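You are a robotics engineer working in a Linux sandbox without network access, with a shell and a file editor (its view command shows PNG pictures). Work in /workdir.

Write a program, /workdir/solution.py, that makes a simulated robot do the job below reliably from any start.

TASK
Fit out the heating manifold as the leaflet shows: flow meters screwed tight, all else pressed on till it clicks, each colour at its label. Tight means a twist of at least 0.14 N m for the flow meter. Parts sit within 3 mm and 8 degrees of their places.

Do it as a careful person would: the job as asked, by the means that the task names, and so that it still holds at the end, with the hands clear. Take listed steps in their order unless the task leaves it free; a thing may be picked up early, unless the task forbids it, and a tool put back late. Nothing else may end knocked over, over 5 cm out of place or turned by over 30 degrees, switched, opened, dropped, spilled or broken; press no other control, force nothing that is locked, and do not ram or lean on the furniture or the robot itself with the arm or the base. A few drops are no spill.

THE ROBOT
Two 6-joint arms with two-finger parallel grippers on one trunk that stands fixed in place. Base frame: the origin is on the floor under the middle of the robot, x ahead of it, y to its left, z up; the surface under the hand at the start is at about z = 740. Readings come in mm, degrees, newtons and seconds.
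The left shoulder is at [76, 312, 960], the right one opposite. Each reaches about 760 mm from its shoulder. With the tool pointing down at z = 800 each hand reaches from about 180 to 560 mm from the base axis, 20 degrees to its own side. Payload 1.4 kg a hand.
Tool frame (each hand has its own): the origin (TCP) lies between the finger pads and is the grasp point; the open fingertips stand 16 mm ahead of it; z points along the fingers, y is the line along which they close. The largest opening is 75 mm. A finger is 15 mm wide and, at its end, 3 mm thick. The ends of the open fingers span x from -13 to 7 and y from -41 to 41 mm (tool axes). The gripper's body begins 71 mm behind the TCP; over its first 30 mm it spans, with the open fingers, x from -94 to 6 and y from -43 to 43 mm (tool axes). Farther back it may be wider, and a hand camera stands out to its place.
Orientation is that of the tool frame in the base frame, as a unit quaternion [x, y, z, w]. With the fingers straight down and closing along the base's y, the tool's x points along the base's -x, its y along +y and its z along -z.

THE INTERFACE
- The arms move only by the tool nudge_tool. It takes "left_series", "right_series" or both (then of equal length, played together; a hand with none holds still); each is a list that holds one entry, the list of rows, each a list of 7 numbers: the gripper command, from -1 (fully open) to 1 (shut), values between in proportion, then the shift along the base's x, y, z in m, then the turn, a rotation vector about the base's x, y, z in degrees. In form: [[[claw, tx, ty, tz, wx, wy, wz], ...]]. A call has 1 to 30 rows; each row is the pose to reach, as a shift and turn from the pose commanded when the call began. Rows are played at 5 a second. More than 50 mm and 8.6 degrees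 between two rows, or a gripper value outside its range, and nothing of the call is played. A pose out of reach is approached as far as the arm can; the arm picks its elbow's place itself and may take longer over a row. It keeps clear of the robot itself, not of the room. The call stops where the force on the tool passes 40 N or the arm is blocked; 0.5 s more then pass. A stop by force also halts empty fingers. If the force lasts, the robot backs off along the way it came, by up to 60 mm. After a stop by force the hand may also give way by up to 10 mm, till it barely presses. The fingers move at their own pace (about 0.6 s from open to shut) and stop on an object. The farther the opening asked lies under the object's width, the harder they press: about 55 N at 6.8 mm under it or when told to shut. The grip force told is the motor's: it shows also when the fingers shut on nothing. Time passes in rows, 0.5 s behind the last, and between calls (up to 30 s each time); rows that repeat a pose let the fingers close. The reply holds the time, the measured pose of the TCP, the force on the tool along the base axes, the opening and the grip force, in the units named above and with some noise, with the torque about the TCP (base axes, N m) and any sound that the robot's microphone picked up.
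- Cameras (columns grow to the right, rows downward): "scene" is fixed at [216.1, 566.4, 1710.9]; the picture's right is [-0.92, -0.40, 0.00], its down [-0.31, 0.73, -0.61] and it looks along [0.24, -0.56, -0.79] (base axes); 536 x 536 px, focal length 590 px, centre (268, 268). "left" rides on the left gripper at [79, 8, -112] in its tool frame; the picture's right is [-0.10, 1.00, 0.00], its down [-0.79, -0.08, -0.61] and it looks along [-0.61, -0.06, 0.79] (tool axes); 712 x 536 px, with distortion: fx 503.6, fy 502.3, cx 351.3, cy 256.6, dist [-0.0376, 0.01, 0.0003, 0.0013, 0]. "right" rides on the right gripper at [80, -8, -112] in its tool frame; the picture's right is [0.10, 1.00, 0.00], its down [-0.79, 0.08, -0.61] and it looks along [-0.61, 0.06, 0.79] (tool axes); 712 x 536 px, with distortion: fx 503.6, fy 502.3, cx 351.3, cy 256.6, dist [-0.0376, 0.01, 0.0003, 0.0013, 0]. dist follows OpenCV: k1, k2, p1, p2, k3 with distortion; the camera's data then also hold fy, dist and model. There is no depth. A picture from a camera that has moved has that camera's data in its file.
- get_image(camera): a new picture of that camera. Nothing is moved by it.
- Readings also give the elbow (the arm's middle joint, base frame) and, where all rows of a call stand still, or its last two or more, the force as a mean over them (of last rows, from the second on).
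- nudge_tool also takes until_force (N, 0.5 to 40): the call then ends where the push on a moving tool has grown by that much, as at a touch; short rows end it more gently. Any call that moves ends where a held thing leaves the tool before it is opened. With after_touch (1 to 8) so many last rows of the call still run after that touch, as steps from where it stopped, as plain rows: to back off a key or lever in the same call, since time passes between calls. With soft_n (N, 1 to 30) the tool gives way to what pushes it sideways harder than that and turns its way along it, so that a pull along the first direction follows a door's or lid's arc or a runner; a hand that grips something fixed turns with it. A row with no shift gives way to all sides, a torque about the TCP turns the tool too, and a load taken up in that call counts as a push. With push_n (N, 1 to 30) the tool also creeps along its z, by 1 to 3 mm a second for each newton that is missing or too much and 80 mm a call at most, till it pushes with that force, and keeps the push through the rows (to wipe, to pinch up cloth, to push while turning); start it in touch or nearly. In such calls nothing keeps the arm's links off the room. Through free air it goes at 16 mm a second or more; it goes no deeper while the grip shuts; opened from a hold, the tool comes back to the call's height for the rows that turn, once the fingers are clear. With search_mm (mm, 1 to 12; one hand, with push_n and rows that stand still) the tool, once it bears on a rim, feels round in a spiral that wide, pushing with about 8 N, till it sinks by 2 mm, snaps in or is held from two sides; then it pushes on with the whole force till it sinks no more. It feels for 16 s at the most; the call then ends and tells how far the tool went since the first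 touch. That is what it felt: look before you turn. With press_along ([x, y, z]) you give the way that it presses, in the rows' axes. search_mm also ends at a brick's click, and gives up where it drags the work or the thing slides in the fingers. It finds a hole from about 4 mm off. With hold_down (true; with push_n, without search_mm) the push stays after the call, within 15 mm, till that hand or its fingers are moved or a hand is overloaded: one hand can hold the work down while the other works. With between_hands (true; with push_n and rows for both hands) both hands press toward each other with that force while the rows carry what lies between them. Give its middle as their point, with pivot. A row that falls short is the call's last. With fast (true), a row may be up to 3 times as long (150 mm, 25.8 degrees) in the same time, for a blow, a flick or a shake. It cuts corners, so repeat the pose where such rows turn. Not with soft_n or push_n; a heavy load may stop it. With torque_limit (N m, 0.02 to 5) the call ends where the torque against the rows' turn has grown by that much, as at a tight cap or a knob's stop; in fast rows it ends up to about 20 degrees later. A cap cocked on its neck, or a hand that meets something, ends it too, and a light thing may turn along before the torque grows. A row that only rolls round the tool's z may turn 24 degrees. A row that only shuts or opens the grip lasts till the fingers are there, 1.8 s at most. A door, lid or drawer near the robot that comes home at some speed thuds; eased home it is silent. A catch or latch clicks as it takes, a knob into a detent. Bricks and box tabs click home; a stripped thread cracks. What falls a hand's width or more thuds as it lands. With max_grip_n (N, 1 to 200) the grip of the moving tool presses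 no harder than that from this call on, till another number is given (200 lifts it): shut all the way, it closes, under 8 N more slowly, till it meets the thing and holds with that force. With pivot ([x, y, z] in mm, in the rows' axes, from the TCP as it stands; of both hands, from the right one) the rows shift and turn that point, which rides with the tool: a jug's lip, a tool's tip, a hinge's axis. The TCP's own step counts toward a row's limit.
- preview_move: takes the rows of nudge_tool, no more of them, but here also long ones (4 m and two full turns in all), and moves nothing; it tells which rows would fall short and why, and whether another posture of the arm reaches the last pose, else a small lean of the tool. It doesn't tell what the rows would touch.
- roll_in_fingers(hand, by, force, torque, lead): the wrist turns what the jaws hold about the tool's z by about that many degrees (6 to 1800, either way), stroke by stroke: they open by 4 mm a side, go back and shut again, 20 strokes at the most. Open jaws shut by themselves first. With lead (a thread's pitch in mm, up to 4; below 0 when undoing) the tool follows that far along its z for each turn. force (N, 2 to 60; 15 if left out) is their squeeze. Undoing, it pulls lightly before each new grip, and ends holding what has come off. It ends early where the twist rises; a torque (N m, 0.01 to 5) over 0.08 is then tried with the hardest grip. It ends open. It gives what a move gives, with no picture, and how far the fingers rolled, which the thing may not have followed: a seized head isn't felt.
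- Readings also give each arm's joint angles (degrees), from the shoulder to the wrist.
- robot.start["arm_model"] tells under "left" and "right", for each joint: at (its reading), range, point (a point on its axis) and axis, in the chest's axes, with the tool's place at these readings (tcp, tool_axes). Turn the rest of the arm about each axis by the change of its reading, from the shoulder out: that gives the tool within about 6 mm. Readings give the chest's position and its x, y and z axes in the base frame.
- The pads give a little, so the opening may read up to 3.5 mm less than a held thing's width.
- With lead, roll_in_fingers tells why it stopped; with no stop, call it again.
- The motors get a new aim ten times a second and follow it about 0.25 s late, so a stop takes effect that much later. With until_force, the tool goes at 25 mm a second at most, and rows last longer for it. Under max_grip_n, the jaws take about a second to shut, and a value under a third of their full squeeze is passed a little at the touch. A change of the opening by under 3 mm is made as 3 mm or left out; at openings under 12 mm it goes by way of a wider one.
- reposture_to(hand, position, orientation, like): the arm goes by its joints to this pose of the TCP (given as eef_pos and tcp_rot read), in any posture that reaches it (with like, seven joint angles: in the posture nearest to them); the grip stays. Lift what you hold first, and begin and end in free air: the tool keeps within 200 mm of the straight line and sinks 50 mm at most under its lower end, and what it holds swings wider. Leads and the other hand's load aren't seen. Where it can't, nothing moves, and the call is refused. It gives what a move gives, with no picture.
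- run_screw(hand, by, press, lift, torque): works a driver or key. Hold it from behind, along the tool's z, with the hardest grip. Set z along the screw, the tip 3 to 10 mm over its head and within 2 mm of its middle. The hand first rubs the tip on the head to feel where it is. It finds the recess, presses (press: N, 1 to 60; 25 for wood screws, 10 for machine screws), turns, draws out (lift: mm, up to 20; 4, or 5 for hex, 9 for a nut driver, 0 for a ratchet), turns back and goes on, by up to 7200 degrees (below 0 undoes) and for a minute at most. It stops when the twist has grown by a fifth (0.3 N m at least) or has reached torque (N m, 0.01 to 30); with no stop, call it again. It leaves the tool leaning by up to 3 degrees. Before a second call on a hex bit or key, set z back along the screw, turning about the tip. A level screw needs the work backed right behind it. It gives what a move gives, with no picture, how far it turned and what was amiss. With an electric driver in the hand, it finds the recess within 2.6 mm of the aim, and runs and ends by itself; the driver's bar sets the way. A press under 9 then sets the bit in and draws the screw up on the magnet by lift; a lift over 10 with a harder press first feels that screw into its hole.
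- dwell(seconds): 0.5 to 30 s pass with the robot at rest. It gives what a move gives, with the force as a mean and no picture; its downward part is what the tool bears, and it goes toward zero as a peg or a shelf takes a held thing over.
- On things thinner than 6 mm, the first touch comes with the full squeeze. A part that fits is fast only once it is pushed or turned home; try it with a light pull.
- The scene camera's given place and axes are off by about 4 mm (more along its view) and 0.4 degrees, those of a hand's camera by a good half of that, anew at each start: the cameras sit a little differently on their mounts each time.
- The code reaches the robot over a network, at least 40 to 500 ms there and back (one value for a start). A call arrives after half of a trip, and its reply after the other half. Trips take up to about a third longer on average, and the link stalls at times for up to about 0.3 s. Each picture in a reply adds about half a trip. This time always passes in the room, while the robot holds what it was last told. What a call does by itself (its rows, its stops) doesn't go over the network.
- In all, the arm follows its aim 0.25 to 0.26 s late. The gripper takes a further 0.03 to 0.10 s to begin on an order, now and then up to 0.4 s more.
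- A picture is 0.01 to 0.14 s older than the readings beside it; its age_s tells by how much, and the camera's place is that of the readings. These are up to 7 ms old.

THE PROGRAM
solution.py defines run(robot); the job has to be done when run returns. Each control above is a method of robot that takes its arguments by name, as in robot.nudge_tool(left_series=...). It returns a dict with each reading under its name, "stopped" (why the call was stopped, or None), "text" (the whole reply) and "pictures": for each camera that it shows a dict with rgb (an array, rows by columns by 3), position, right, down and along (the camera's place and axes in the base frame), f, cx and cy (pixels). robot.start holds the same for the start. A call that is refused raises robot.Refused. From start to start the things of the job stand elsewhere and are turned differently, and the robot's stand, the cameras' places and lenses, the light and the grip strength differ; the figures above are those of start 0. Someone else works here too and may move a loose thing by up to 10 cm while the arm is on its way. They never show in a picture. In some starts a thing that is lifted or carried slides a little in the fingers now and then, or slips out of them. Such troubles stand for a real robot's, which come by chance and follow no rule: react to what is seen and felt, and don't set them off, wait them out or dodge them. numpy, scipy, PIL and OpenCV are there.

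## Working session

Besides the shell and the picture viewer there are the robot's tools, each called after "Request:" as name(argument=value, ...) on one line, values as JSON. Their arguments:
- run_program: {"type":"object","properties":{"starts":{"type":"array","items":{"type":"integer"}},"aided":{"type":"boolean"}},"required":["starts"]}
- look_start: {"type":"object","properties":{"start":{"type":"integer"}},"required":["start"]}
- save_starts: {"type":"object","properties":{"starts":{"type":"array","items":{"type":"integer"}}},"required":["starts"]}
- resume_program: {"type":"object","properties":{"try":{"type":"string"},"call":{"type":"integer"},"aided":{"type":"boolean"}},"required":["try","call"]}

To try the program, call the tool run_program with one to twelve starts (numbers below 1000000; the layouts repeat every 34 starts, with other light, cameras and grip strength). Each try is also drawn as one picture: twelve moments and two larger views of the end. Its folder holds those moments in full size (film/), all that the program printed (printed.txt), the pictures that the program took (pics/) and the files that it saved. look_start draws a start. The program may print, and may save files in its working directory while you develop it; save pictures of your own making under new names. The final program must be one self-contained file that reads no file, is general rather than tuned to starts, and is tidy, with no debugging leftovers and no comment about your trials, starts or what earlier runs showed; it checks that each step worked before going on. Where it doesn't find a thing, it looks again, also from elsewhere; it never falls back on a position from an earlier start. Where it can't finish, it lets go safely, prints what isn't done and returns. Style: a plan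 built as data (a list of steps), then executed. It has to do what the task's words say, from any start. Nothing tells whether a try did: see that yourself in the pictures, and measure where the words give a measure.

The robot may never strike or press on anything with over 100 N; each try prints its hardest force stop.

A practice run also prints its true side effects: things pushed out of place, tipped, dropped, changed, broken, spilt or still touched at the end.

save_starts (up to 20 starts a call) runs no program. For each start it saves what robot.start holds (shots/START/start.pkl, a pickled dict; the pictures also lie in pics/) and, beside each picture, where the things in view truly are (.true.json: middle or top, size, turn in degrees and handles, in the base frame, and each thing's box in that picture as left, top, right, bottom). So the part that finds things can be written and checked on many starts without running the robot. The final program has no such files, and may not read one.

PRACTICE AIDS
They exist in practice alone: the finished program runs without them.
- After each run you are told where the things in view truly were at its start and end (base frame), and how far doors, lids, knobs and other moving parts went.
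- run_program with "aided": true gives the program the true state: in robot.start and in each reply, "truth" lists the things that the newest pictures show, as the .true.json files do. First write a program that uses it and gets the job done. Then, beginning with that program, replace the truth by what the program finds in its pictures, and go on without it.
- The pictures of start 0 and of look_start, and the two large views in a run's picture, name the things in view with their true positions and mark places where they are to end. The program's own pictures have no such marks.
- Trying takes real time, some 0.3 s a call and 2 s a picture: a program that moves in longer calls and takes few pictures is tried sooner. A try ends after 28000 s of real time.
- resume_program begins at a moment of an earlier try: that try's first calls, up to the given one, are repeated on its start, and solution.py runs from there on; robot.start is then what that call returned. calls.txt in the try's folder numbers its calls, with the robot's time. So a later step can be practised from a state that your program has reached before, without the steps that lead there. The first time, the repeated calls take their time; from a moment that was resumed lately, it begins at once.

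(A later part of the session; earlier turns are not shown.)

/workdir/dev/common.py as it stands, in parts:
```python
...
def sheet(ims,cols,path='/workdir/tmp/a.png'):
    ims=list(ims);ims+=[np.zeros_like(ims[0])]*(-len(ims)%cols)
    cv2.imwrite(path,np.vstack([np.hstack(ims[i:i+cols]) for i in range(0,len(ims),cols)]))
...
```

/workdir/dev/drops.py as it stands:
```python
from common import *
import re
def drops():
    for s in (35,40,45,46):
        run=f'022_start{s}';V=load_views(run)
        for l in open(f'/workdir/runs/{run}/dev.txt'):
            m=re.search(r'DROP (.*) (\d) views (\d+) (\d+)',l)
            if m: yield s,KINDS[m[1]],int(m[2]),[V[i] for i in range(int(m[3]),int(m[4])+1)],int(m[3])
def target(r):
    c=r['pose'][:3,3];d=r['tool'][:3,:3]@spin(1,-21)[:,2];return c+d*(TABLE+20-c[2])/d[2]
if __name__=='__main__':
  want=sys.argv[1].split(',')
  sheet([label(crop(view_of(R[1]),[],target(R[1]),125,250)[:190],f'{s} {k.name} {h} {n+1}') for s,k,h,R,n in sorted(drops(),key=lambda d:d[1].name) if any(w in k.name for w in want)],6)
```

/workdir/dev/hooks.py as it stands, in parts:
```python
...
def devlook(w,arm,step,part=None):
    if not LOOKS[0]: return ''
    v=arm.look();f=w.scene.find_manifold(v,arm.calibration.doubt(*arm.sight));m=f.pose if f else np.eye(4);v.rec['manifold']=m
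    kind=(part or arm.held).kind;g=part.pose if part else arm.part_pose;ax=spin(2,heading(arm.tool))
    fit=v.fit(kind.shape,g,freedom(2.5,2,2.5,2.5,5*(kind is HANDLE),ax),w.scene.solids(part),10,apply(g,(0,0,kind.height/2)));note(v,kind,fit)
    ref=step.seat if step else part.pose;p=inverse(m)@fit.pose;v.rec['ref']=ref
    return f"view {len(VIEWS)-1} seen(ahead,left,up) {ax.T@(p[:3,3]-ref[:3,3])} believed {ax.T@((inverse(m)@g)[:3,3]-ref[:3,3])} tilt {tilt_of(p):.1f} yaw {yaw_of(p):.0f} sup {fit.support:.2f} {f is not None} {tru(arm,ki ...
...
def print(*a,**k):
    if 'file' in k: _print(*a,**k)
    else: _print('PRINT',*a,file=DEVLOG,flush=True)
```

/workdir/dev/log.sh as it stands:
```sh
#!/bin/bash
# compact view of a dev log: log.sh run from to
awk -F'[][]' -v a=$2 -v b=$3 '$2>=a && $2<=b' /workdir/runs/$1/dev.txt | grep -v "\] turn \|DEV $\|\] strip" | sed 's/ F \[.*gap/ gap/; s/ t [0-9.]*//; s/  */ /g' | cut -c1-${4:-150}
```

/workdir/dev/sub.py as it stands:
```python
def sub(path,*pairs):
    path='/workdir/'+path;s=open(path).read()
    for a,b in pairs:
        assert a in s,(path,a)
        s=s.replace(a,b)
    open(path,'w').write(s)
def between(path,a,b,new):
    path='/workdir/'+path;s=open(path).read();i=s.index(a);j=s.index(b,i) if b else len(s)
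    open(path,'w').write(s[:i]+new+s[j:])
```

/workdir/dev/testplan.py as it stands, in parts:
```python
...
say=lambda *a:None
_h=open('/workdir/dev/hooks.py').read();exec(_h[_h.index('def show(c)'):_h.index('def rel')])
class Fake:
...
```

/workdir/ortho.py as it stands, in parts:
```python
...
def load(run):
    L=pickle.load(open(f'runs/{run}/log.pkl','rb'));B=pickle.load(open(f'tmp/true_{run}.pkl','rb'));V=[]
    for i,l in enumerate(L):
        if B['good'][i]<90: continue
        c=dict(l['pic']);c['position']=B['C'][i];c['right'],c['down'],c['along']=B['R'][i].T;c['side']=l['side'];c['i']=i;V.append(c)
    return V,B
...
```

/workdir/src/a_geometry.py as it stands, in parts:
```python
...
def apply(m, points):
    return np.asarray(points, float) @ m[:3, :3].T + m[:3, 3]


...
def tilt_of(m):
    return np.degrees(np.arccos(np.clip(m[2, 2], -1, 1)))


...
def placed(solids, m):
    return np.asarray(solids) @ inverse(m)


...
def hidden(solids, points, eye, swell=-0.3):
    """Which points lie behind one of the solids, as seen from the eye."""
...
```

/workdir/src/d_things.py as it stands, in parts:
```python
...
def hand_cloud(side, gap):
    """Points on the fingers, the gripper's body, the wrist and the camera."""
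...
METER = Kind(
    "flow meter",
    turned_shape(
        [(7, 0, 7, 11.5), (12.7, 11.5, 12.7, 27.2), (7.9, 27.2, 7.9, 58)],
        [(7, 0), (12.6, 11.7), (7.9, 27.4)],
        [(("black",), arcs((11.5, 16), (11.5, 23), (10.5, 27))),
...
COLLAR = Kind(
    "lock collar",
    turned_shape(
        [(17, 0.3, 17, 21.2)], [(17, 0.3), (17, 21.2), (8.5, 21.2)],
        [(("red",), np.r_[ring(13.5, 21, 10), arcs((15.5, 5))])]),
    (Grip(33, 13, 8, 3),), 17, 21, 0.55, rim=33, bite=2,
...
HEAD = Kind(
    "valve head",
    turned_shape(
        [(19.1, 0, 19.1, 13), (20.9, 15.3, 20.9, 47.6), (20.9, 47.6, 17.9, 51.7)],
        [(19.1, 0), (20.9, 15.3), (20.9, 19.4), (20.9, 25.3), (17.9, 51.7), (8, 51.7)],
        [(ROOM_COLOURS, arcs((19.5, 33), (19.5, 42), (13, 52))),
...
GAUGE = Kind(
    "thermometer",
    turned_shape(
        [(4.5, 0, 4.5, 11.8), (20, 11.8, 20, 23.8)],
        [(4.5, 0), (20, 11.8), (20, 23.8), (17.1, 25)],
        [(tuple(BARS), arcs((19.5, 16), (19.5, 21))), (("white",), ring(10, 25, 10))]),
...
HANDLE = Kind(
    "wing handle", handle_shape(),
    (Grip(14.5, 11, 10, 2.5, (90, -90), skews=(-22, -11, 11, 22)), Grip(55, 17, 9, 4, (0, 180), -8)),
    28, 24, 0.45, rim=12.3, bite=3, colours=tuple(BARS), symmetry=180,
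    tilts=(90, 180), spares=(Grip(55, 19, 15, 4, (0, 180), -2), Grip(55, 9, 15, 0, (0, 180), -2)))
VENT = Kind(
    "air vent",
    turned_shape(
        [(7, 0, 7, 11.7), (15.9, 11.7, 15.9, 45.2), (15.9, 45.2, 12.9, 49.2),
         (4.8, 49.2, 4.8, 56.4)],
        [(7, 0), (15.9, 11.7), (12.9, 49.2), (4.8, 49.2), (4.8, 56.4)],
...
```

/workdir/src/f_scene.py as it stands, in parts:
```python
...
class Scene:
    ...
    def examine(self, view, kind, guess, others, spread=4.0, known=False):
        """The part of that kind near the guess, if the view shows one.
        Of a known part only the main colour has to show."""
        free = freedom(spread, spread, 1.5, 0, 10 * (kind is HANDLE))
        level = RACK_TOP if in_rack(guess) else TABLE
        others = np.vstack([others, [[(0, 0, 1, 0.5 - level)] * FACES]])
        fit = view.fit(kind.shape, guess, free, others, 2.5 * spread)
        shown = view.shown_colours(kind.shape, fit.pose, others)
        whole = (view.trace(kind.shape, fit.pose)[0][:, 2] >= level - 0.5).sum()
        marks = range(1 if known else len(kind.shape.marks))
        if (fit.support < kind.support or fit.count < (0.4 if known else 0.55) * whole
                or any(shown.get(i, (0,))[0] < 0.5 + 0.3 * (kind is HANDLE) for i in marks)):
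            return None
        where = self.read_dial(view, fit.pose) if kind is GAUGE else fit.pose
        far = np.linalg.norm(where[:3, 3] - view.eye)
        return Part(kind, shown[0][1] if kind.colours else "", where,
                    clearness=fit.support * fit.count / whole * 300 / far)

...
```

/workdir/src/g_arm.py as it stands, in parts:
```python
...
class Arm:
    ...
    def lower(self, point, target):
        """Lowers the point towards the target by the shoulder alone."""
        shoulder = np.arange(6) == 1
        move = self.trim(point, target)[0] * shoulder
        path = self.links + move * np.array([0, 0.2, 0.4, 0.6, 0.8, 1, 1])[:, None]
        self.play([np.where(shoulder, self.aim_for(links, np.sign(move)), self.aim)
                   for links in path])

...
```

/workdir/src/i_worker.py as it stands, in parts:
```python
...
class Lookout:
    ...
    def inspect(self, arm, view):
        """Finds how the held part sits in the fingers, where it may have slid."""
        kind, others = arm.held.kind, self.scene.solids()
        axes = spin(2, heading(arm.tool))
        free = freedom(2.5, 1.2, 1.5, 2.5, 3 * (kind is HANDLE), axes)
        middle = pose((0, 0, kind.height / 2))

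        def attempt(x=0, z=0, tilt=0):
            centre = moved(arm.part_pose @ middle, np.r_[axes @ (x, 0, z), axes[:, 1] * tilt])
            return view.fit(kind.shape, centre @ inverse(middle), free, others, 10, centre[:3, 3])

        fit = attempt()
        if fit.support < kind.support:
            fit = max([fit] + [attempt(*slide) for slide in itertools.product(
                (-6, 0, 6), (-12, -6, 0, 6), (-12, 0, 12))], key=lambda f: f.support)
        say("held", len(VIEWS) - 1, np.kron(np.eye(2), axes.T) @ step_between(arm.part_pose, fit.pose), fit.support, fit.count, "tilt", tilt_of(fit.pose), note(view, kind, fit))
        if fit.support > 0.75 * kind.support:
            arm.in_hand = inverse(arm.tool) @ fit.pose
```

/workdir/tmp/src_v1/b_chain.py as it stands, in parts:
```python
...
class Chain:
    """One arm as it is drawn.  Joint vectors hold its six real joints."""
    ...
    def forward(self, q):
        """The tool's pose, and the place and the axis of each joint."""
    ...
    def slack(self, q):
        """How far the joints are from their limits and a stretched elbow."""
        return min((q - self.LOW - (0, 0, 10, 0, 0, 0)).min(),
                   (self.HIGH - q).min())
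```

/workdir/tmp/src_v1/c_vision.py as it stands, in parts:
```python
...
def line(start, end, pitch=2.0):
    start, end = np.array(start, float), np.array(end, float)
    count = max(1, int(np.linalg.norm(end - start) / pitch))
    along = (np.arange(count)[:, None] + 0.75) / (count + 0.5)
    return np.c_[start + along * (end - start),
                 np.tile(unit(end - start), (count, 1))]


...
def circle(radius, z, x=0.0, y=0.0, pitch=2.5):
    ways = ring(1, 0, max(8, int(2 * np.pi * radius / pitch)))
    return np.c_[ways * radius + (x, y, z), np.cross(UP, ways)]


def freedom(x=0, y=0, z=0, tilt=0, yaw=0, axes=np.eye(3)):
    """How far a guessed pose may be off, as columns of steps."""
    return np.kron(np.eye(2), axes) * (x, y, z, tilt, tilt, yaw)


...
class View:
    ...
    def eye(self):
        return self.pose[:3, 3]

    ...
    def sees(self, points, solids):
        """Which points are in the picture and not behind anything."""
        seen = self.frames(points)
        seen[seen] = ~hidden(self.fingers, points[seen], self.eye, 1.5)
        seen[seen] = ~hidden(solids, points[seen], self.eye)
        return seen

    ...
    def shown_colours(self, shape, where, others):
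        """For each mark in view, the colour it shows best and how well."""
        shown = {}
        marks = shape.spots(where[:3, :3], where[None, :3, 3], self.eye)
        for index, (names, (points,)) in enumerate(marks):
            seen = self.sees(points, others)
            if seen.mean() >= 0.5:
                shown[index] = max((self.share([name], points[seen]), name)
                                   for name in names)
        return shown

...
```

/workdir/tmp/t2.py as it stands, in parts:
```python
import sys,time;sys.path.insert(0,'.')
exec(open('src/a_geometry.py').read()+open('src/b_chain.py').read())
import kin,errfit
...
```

```bash
cd /workdir/dev; cat > t15.py <<'E'
from common import *
import re,collections
O=pickle.load(open('/workdir/runs/023_start35/prev.pkl','rb'))
print(collections.Counter(re.sub(r'[-\d.]+','#',t)[:150] for *_,t in O).most_common(6))
X=[];Y=[]
for side,q0,q,t in O:
    rows=[int(r) for r in re.findall(r"row (\d): the arm would meet",t)]
    if not rows and 'short' in t.lower() and 'row' in t: pass
    s=1 if side=='left' else -1
    for n,x in enumerate(np.linspace(q0,q,7)[1:],1):
        if rows and n>min(rows): break
        T,P,H=Chain(side).forward(x);X.append((x,T,P,s));Y.append(n in rows)
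Y=np.array(Y);print(len(Y),Y.sum())
np.set_printoptions(precision=0)
for (x,T,P,s),y in list(zip(X,Y)):
    if y and np.random.rand()<.3: print(s,x,T[:3,3]*(1,s,1),P[3]*(1,s,1),P[4]*(1,s,1),apply(T,(-44,0,-92))*(1,s,1))
pickle.dump((X,Y),open('/workdir/tmp/body.pkl','wb'))
E
python t15.py | cut -c1-900 | head -40
```

```text
[('every row is in reach', 579), ("left hand would fall short: row # (row #: the arm would meet the robot's body; short by # mm and # degrees; no clear posture reaches the last pose fro", 53), ("right hand would fall short: row # (row #: the arm would meet the robot's body; short by # mm and # degrees; no clear posture reaches the last pose fr", 48), ("left hand would fall short: row #, # (row #: the arm would meet the robot's body; short by # mm and # degrees; no clear posture reaches the last pose ", 13), ("right hand would fall short: row #, #, # (row #: the arm would meet the robot's body; short by # mm and # degrees; no clear posture reaches the last p", 3), ("right hand would fall short: row #, # (row #: the arm would meet the robot's body; short by # mm and # degrees; no clear posture reaches the last pose", 3)]
4176 121
1 [ 81.  19. 124.  -2. 143.  44.] [235. -82. 878.] [ 106.    1. 1051.] [113. -45. 994.] [176. -64. 959.]
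1 [ 25.  -0. 156.  23.  90. -15.] [184. 254. 783.] [ 217.  227. 1024.] [217. 226. 950.] [218. 226. 875.]
-1 [ 68.  41. 100.  44.  91. -14.] [197.  -2. 769.] [ 208.  -65. 1004.] [206. -60. 931.] [205. -53. 857.]
1 [ 79.  61.  62.  50. 121.  78.] [ 208. -187.  763.] [ 155. -180. 1001.] [ 157. -188.  927.] [ 196. -187.  864.]
1 [ 55.  26. 129.  39. 103. -43.] [236. 168. 788.] [ 230.   60. 1003.] [220.  74. 931.] [224.  97. 861.]
1 [ 78.  31. 106.   6. 135.  44.] [ 256. -136.  855.] [ 139.  -58. 1045.] [ 149. -101.  985.] [ 207. -120.  943.]
1 [ 43. -30. 171.  26. 119.  66.] [180. 251. 797.] [ 124.  240. 1034.] [136. 229. 962.] [171. 247. 899.]
-1 [ 54.  17. 120.  37.  55. -82.] [200.   4. 836.] [ 241.   51. 1071.] [245.  46. 997.] [213.  17. 937.]
1 [ 66.  38. 109.  34.  91. -51.] [232.  11. 755.] [210. -34. 994.] [210. -33. 920.] [211. -31. 846.]
1 [ 77.  40. 133. -43. 133.  30.] [252. -82. 764.] [125.  28. 927.] [138. -27. 880.] [197. -56. 845.]
-1 [ 67.  25. 109.  43.  90.  -2.] [189.   4. 831.] [ 199.  -22. 1073.] [ 201.  -27. 1000.] [202. -31. 925.]
-1 [ 70.  31. 105.  36. 102.  51.] [190. -59. 811.] [ 186.  -47. 1056.] [190. -59. 983.] [208. -64. 911.]
1 [ 70.  38. 146. -64.  81.  -5.] [182. -91. 763.] [138.  89. 921.] [160.  29. 884.] [172. -34. 847.]
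1 [ -2. -50. 143.  53.  99.  -5.] [220. 335. 954.] [ 127.  303. 1176.] [ 168.  304. 1115.] [ 208.  317. 1053.]
1 [68. 37. 89. 50. 91. 17.] [198. -63. 832.] [ 216.  -82. 1075.] [ 218.  -87. 1001.] [222. -91. 927.]
1 [ 70.  33. 146. -42. 140.  40.] [278.  15. 764.] [137.  84. 936.] [154.  37. 882.] [219.  25. 847.]
1 [-20. -32. 171.  -2.  53. -33.] [286. 294. 853.] [ 142.  329. 1039.] [189. 346. 985.] [243. 317. 942.]
-1 [ 68.  46.  91.  10. 110.  28.] [ 290. -164.  784.] [ 218.  -89. 1005.] [ 233. -126.  943.] [ 271. -151.  884.]
1 [ 74.  38.  90.  43. 138.  78.] [275. -91. 849.] [ 176.  -95. 1065.] [ 179. -106.  992.] [235. -97. 943.]
1 [ 71.  46.  75.  47.  71. -55.] [ 200. -159.  829.] [ 209. -125. 1072.] [ 215. -140.  999.] [ 197. -163.  931.]
-1 [ 84.  43.  86.  66. 110. -51.] [186. -34. 840.] [ 106. -127. 1043.] [ 104. -107.  972.] [127. -86. 904.]
1 [74. 67. 51. 60. 94. 55.] [ 170. -182.  762.] [ 197. -189. 1005.] [ 198. -192.  931.] [ 204. -195.  857.]
-1 [ 58.  18. 137.  -7. 109.  17.] [281.  27. 794.] [ 198.   80. 1016.] [218.  47. 953.] [259.  28. 894.]
-1 [ 28.   1. 166. -16.  55. -45.] [227. 133. 785.] [184. 234. 999.] [216. 217. 935.] [223. 166. 882.]
1 [ 80.  61.  63.  68. 113. -60.] [234. -95. 796.] [ 148. -179.  999.] [ 145. -164.  926.] [ 171. -144.  860.]
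-1 [ 58.   5. 149.  -9.  71. -25.] [192.  25. 808.] [ 169.  129. 1027.] [191.  94. 965.] [192.  47. 907.]
1 [ 50.  -5. 159.  41. 139.  85.] [200. 282. 821.] [ 162.  177. 1030.] [150. 191. 958.] [185. 236. 911.]
1 [ 59.  12. 144.  32. 136.  80.] [233. 186. 800.] [ 178.  104. 1017.] [172. 114. 944.] [214. 148. 893.]
-1 [  5.   6. 163. -22.  89.  -2.] [306. 278. 768.] [214. 287. 994.] [254. 284. 931.] [294. 279. 869.]
-1 [ 75.  39. 113. -24.  90.  -0.] [ 196. -196.  791.] [154. -40. 975.] [169. -96. 929.] [ 184. -152.  883.]
1 [ 10. -19. 153.  51.  51. -99.] [184. 206. 853.] [ 211.  273. 1083.] [ 204.  274. 1009.] [191. 229. 952.]
1 [72. 50. 78. 51. 90. -3.] [189. -95. 786.] [ 199. -131. 1027.] [ 200. -133.  953.] [ 200. -135.  879.]
-1 [-18. -67. 174.  37.  48. -42.] [213. 256. 855.] [  87.  309. 1050.] [129. 322. 991.] [176. 286. 946.]
1 [ 63.  20. 121.  17. 125.  55.] [288.  -3. 831.] [ 201.   24. 1054.] [214.  -1. 986.] [262.  -2. 929.]
-1 [ 50.  23. 142. -10. 121.  48.] [305.  94. 758.] [215. 112. 982.] [235.  88. 915.] [281.  92. 857.]
1 [ 71.  60.  61.  50.  74. -59.] [ 218. -181.  776.] [ 221. -162. 1020.] [ 225. -173.  947.] [ 209. -191.  877.]
1 [ 61.  11. 145.  -5. 116.  23.] [259.  61. 800.] [ 171.  103. 1022.] [189.  71. 957.] [233.  58. 899.]
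1 [ 34.   7. 149.  27.  91. -12.] [188. 226. 785.] [ 229.  184. 1022.] [226. 186. 948.] [222. 190. 874.]
```

```bash
cd /workdir/dev; cat > t15.py <<'E'
from common import *
X,Y=pickle.load(open('/workdir/tmp/body.pkl','rb'))
np.set_printoptions(precision=0)
F=[]
for x,T,P,s in X:
    c=apply(T,hand_cloud('left' if s>0 else 'right',40));F.append([c[:,0].min(),x[2],P[3,0],P[4,0],*c[c[:,0].argmin(),1:]*(s,1),x[0],x[3]])
F=np.array(F)
for lo in range(40,220,10):
    m=(F[:,0]>=lo)&(F[:,0]<lo+10);print(lo,m.sum(),Y[m].sum(),end=' | ')
print()
for f in F[Y&(F[:,0]>135)]: print(f)
E
python t15.py
```

```text
40 4 1 | 50 11 6 | 60 13 5 | 70 16 6 | 80 21 8 | 90 26 8 | 100 35 15 | 110 46 16 | 120 56 9 | 130 70 15 | 140 107 12 | 150 123 10 | 160 183 4 | 170 210 2 | 180 271 0 | 190 291 0 | 200 255 0 | 210 293 0 | 
[146. 100. 208. 206.  -7. 819.  68.  44.]
[ 141.   28.  269.  273. -145.  872.   67.   67.]
[151. 140. 260. 241. 274. 924.  21.  60.]
[169. 129. 230. 220.  73. 820.  55.  39.]
[140. 143. 217. 229.  91. 959.  38.  35.]
[ 152.  110.  246.  239.  155. 1000.   57.   58.]
[151. 112. 254. 255.  33. 855.  56.  39.]
[146. 137. 213. 201.  94. 851.  51.  53.]
[137. 122. 199. 187.  40. 981.  64.  57.]
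[146. 109. 210. 210. -46. 817.  66.  34.]
[142. 152. 183. 209. 145. 767.  53. -33.]
[137. 109. 199. 201.  -4. 894.  67.  43.]
[135. 172. 169. 189. 148. 879.  15. -10.]
[145. 106. 257. 237.  88. 912.  57.  73.]
[160.  74. 242. 229.  -6. 888.  67.  81.]
[155. 113. 211. 208. -24. 878.  63.  48.]
[150. 165. 185. 206. 139. 916.  17.   8.]
[ 144.   92.  226.  235. -147.  903.   66.   33.]
[139. 171. 142. 189. 368. 865. -20.  -2.]
[ 148.   37.  226.  229. -221.  839.   71.   65.]
[154.  91. 218. 233. -78. 818.  68.  10.]
[143. 137. 198. 218. 108. 832.  58.  -7.]
[157. 148. 254. 255. 115. 863.  29.  12.]
[ 176.   40.  230.  231. -148.  865.   71.   70.]
[170. 166. 184. 216. 176. 826.  28. -16.]
[ 174.  129.  205.  237. -125.  852.   60.  -54.]
[156. 150. 243. 230. 270. 842.  27.  32.]
[141. 149. 169. 191.  69. 854.  58.  -9.]
[150. 135. 244. 221. 367. 905. -44.  59.]
[150. 163. 214. 254. 292. 816.   5. -22.]
[138.  78. 199. 200. -99. 850.  72.  51.]
[143. 142. 215. 235. 103. 789.  50. -10.]
[162. 139. 275. 257. 313. 964.  29.  44.]
[139. 151. 188. 184. 343. 910. -29.  56.]
```

```bash
cd /workdir/dev; cat > t15.py <<'E'
from common import *
X,Y=pickle.load(open('/workdir/tmp/body.pkl','rb'))
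ims=[]
for pt in ((87,0,-123),(-44,0,-166),(-44,0,-70)):
    im=np.full((700,330,3),255,np.uint8)
    for y in range(-300,500,100): cv2.line(im,(0,y+250),(330,y+250),(200,200,200));cv2.putText(im,str(y),(0,y+250),0,.4,(0,0,0))
    for x in range(0,400,100): cv2.line(im,(x,0),(x,700),(200,200,200))
    for (x,T,P,s),y in sorted(zip(X,Y),key=lambda a:a[1]):
        c=apply(T,pt);cv2.circle(im,(int(c[0]),int(c[1]*s+250)),3 if y else 1,((255,0,255) if x[2]>148 else (0,0,255)) if y else (0,130,0),-1)
    ims.append(im)
sheet(ims,3)
E
python t15.py
```

```text
(no output)
```

View /workdir/tmp/a.png

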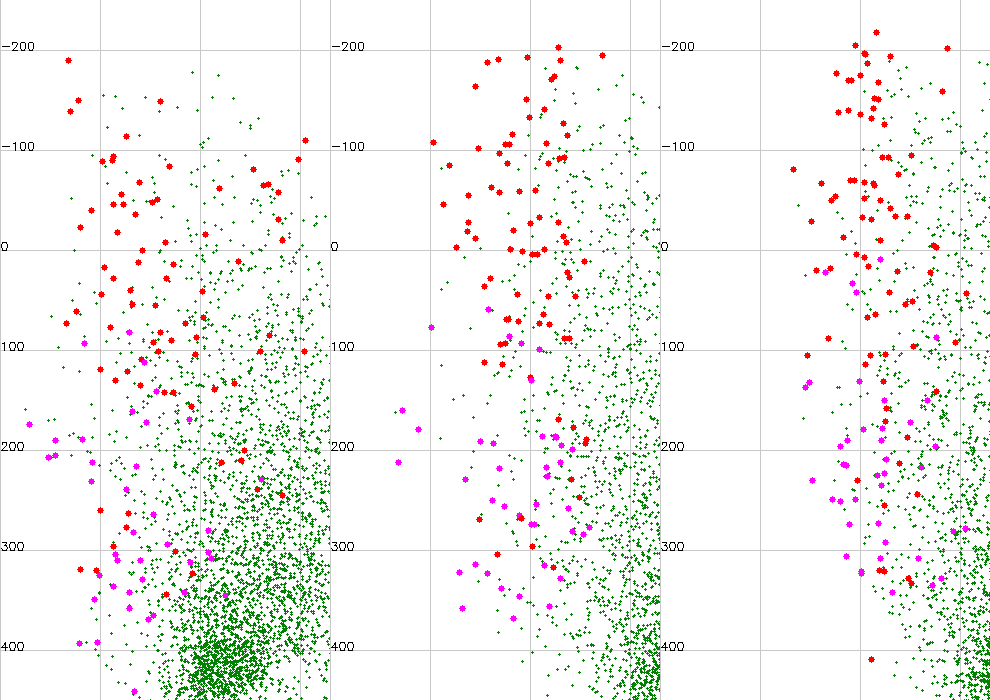

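```bash
cd /workdir; dev/log.sh 015_start1 108 116 170; echo; dev/log.sh 020_start0 520 530 170; echo; dev/log.sh 022_start35 92 99 170; sed -n 111,116p runs/015_start1/calls.txt; sed -n 524,529p runs/020_start0/calls.txt;  sed -n 94,99p runs/022_start35/calls.txt; ls runs
```

```text
[109] pick 40 yellow valve head [ 0.4 0.0 -0.6 0.0 0.0 0.0] 1.11 
[112] at [-0.2 0.8 0.3 -0.5 0.0 0.0] gap 56.0 grip 0.1
[113] shut [-0.2 0.0 0.4 -0.4 -0.0 -0.1] gap 41.0 grip 54.3
[114] >> stopped in row 6 (right hand): the held thing left the tool; the commanded pose is now the measured one
[114] TROUBLE press on the yellow valve head at circuit 2 the right arm was stopped: stopped in row 6 (right hand): the held thing left the tool; the commanded pose is no

[520] pick 70 lock collar [ 0.2 0.0 -0.1 0.0 0.0 0.0] 1.48 
[523] at [ 1.6 0.0 0.1 -0.0 -0.3 -0.2] gap 46.9 grip 0.0
[524] shut [ 1.5 -0.4 0.2 -0.0 -0.3 -0.3] gap 32.5 grip 54.6
[526] held 71 [ 0.2 -0.2 0.1 0.3 -0.3 0.0] 0.76 66 tilt 0.52 
[527] >> stopped in row 5 (right hand): the held thing left the tool; the commanded pose is now the measured one
[527] TROUBLE press on the lock collar at circuit 1 the right arm was stopped: stopped in row 5 (right hand): the held thing left the tool; the commanded pose is now the 
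[530] CARRY press on the lock collar at circuit 1 [-136.4 -102.7 739.8] r g33/13 lean 18 19>35 w -4.5 [-50.0 82.5 813.0]

[94] at [-2.8 -1.7 -2.3 -0.1 0.5 -0.3] gap 45.1 grip 0.0
[95] shut [-2.8 -1.4 -2.2 -0.1 0.5 -0.2] gap 30.7 grip 53.7
[97] held 37 [ 0.6 -0.2 -0.2 0.4 -0.7 0.0] 0.65 89 tilt 0.62 
[98] >> heard: thud / stopped in row 9 (left hand): the held thing left the tool; the commanded pose is now the measured one
[98] TROUBLE the left arm was stopped: stopped in row 9 (left hand): the held thing left the tool; the commanded pose is now the measured one
111 245.4 s nudge_tool
112 246.6 s nudge_tool
113 248.5 s nudge_tool
114 250.5 s nudge_tool
115 254.7 s nudge_tool
116 255.0 s get_image
524 1118.2 s nudge_tool
525 1120.3 s nudge_tool
526 1120.5 s get_image
527 1122.6 s nudge_tool
528 1124.1 s nudge_tool
529 1126.2 s nudge_tool
94 197.9 s nudge_tool
95 199.3 s nudge_tool
96 201.6 s nudge_tool
97 201.9 s get_image
98 205.5 s nudge_tool
99 207.0 s nudge_tool
002_start1
004_start0
005_start0
005_start1
005_start3
006_start0
007_start0
007_start3
008_start0
009_start0
009_start31
010_start0
010_start31
011_start0
012_start0
013_start0
013_start1
013_start2
013_start3
014_start0
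014_start1
014_start2
014_start3
015_start0
015_start1
015_start2
015_start3
016_start0
017_start0
018_start0
018_start1
019_start0
019_start1
020_start0
020_start1
020_start2
020_start3
021_start2
021_start3
022_start35
022_start40
022_start45
022_start46
023_start35
```

```bash
cd /workdir/dev; cat > e1.py <<'E'
from sub import *
sub('src/b_chain.py',('''        """How far the joints are from their limits and a stretched elbow."""
        return min((q - self.LOW - (0, 0, 10, 0, 0, 0)).min(),
                   (self.HIGH - q).min())''','''        """About how many degrees the joints are from their limits, from a
        stretched elbow and from bringing the wrist against the robot's body."""
        x, y, _ = self.forward(q)[1][4]
        return min((q - self.LOW - (0, 0, 10, 0, 0, 0)).min(), (self.HIGH - q).min(),
                   (np.hypot(x, max(abs(y) - 330, 0)) - 235) / 2)'''))
sub('src/c_vision.py',('''def freedom(x=0, y=0, z=0, tilt=0, yaw=0, axes=np.eye(3)):
    """How far a guessed pose may be off, as columns of steps."""
    return np.kron(np.eye(2), axes) * (x, y, z, tilt, tilt, yaw)''','''def freedom(shifts, turns, axes=np.eye(3)):
    """How far a guessed pose may be off along and about the axes, as columns of steps."""
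    return np.kron(np.eye(2), axes) * (*shifts, *turns)'''),
('''        for index, (names, (points,)) in enumerate(marks):
            seen = self.sees(points, others)
''','''        for index, (names, (points,)) in enumerate(marks):
            seen = self.sees(points, others)
            if tilt_of(where) > 15 and index > 0:
                seen &= ~hidden(placed(shape.solids, where), points, self.eye, -5.5)
'''))
sub('src/i_worker.py',('freedom(2.5, 1.2, 1.5, 2.5, 3 * (kind is HANDLE), axes)','freedom((2.5, 1.2, 1.5), (2.5, 2.5, 3 * (kind is HANDLE)), axes)'))
sub('dev/hooks.py',('freedom(2.5,2,2.5,2.5,5*(kind is HANDLE),ax)','freedom((2.5,2,2.5),(2.5,2.5,5*(kind is HANDLE)),ax)'))
sub('src/f_scene.py',('freedom(spread, spread, 1.5, 0, 10 * (kind is HANDLE))','freedom((spread, spread, 1.5), (0, 0, 10 * (kind is HANDLE)))'))
E
python e1.py; cat > t16.py <<'E'
from drops import *
TN={METER:'flow meter',COLLAR:'lock collar',HEAD:'valve head',GAUGE:'pipe thermometer',HANDLE:'wing handle',VENT:'air vent'}
def true_of(R,kind):
    T=[t for r in R for t in r['truth'] or [] if t['name']==TN[kind]];at=target(R[0])[:2]+(534.6,-77.3)
    T=sorted(T,key=lambda t:np.linalg.norm(t['centre'][:2]-at)-60*(t['tilt']>10))
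    return T[0] if T else None
if __name__=='__main__':
  for s,k,h,R,n in sorted(drops(),key=lambda d:d[1].name):
    t=true_of(R,k)
    print(s,k.name,h,n,t and ((np.array(t['centre'])-(534.6,-77.3,0)).round(),t['tilt'],t['yaw'],t['foot_top_z']))
E
python t16.py; python drops.py meter,vent,thermo
```

```text
35 air vent 1 38 None
35 air vent 0 74 None
40 air vent 1 38 None
40 air vent 0 74 None
45 air vent 1 38 None
45 air vent 0 69 None
46 air vent 1 33 None
46 air vent 0 69 None
35 flow meter 1 32 (array([-214.00,  106.00,  752.00]), 99, -153.0, [732.0, 772.0])
35 flow meter 0 62 (array([-56.00, 322.00, 777.00]), 65, -85.0, [753.0, 801.0])
35 flow meter 0 68 (array([-57.00, 321.00, 770.00]), 94, -84.0, [756.0, 785.0])
40 flow meter 1 32 (array([-212.00,  117.00,  752.00]), 99, -156.0, [732.0, 772.0])
40 flow meter 0 62 (array([-88.00, 376.00, 777.00]), 0, -103.0, [747.0, 807.0])
40 flow meter 0 68 (array([ 93.00, 333.00, 777.00]), 0, -104.0, [747.0, 807.0])
45 flow meter 1 32 (array([-184.00,  119.00,  752.00]), 99, 172.0, [731.0, 773.0])
45 flow meter 0 57 (array([ -5.00, 343.00, 770.00]), 99, -35.0, [748.0, 792.0])
45 flow meter 0 63 (array([-68.00, 318.00, 777.00]), 0, -144.0, [747.0, 807.0])
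46 flow meter 1 27 (array([-137.00,  179.00,  752.00]), 99, -85.0, [733.0, 772.0])
46 flow meter 0 57 (array([164.00, 330.00, 761.00]), 122, -87.0, [734.0, 788.0])
46 flow meter 0 63 (array([-68.00, 307.00, 777.00]), 0, -107.0, [747.0, 807.0])
35 lock collar 1 44 (array([-195.00,  170.00,  757.00]), 90, -138.0, [736.0, 778.0])
35 lock collar 0 92 (array([ 126.00, -257.00,  757.00]), 90, -78.0, [738.0, 776.0])
40 lock collar 1 44 (array([-262.00,  144.00,  750.00]), 180, -120.0, [740.0, 761.0])
40 lock collar 0 87 (array([-139.00, -141.00,  750.00]), 0, -60.0, [740.0, 761.0])
45 lock collar 1 44 (array([-263.00,  153.00,  757.00]), 90, -20.0, [736.0, 778.0])
45 lock collar 0 87 None
46 lock collar 1 39 (array([-79.00, -34.00, 756.00]), 90, -87.0, [736.0, 777.0])
46 lock collar 0 87 (array([  22.00, -220.00,  750.00]), 0, -101.0, [740.0, 761.0])
35 thermometer 1 26 (array([-225.00,  204.00,  752.00]), 180, -149.0, [740.0, 765.0])
35 thermometer 0 56 (array([-87.00, 379.00, 759.00]), 0, -84.0, [747.0, 772.0])
40 thermometer 1 26 (array([-251.00,  180.00,  752.00]), 180, -90.0, [740.0, 765.0])
40 thermometer 0 56 (array([-14.00, 421.00, 759.00]), 0, -103.0, [747.0, 772.0])
45 thermometer 1 26 (array([-238.00,  200.00,  752.00]), 180, -130.0, [740.0, 765.0])
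46 thermometer 0 51 (array([-73.00, 372.00, 759.00]), 0, -85.0, [747.0, 772.0])
35 valve head 0 80 (array([  38.00, -351.00,  766.00]), 180, -91.0, [740.0, 792.0])
40 valve head 0 93 (array([-156.00, -287.00,  761.00]), 90, -119.0, [739.0, 783.0])
45 valve head 0 75 (array([-179.00, -182.00,  766.00]), 0, -118.0, [740.0, 792.0])
45 valve head 0 93 None
46 valve head 0 75 (array([  23.00, -336.00,  761.00]), 90, -87.0, [732.0, 790.0])
46 valve head 0 93 (array([ -59.00, -340.00,  766.00]), 180, 175.0, [740.0, 792.0])
35 wing handle 1 50 (array([-142.00,   60.00,  747.00]), 90, 30.0, [740.0, 755.0])
35 wing handle 0 86 (array([ -51.00, -389.00,  752.00]), 0, -95.0, [740.0, 764.0])
40 wing handle 1 50 (array([-237.00,  -35.00,  752.00]), 0, 101.0, [740.0, 764.0])
40 wing handle 0 81 (array([ -60.00, -419.00,  752.00]), 0, -72.0, [740.0, 764.0])
45 wing handle 1 50 (array([-181.00,   -7.00,  752.00]), 0, -167.0, [740.0, 764.0])
45 wing handle 0 81 (array([ -57.00, -428.00,  747.00]), 90, -95.0, [740.0, 755.0])
46 wing handle 1 45 (array([-208.00,  134.00,  752.00]), 180, -166.0, [740.0, 764.0])
46 wing handle 0 81 (array([ -64.00, -364.00,  747.00]), 90, -90.0, [740.0, 755.0])
```

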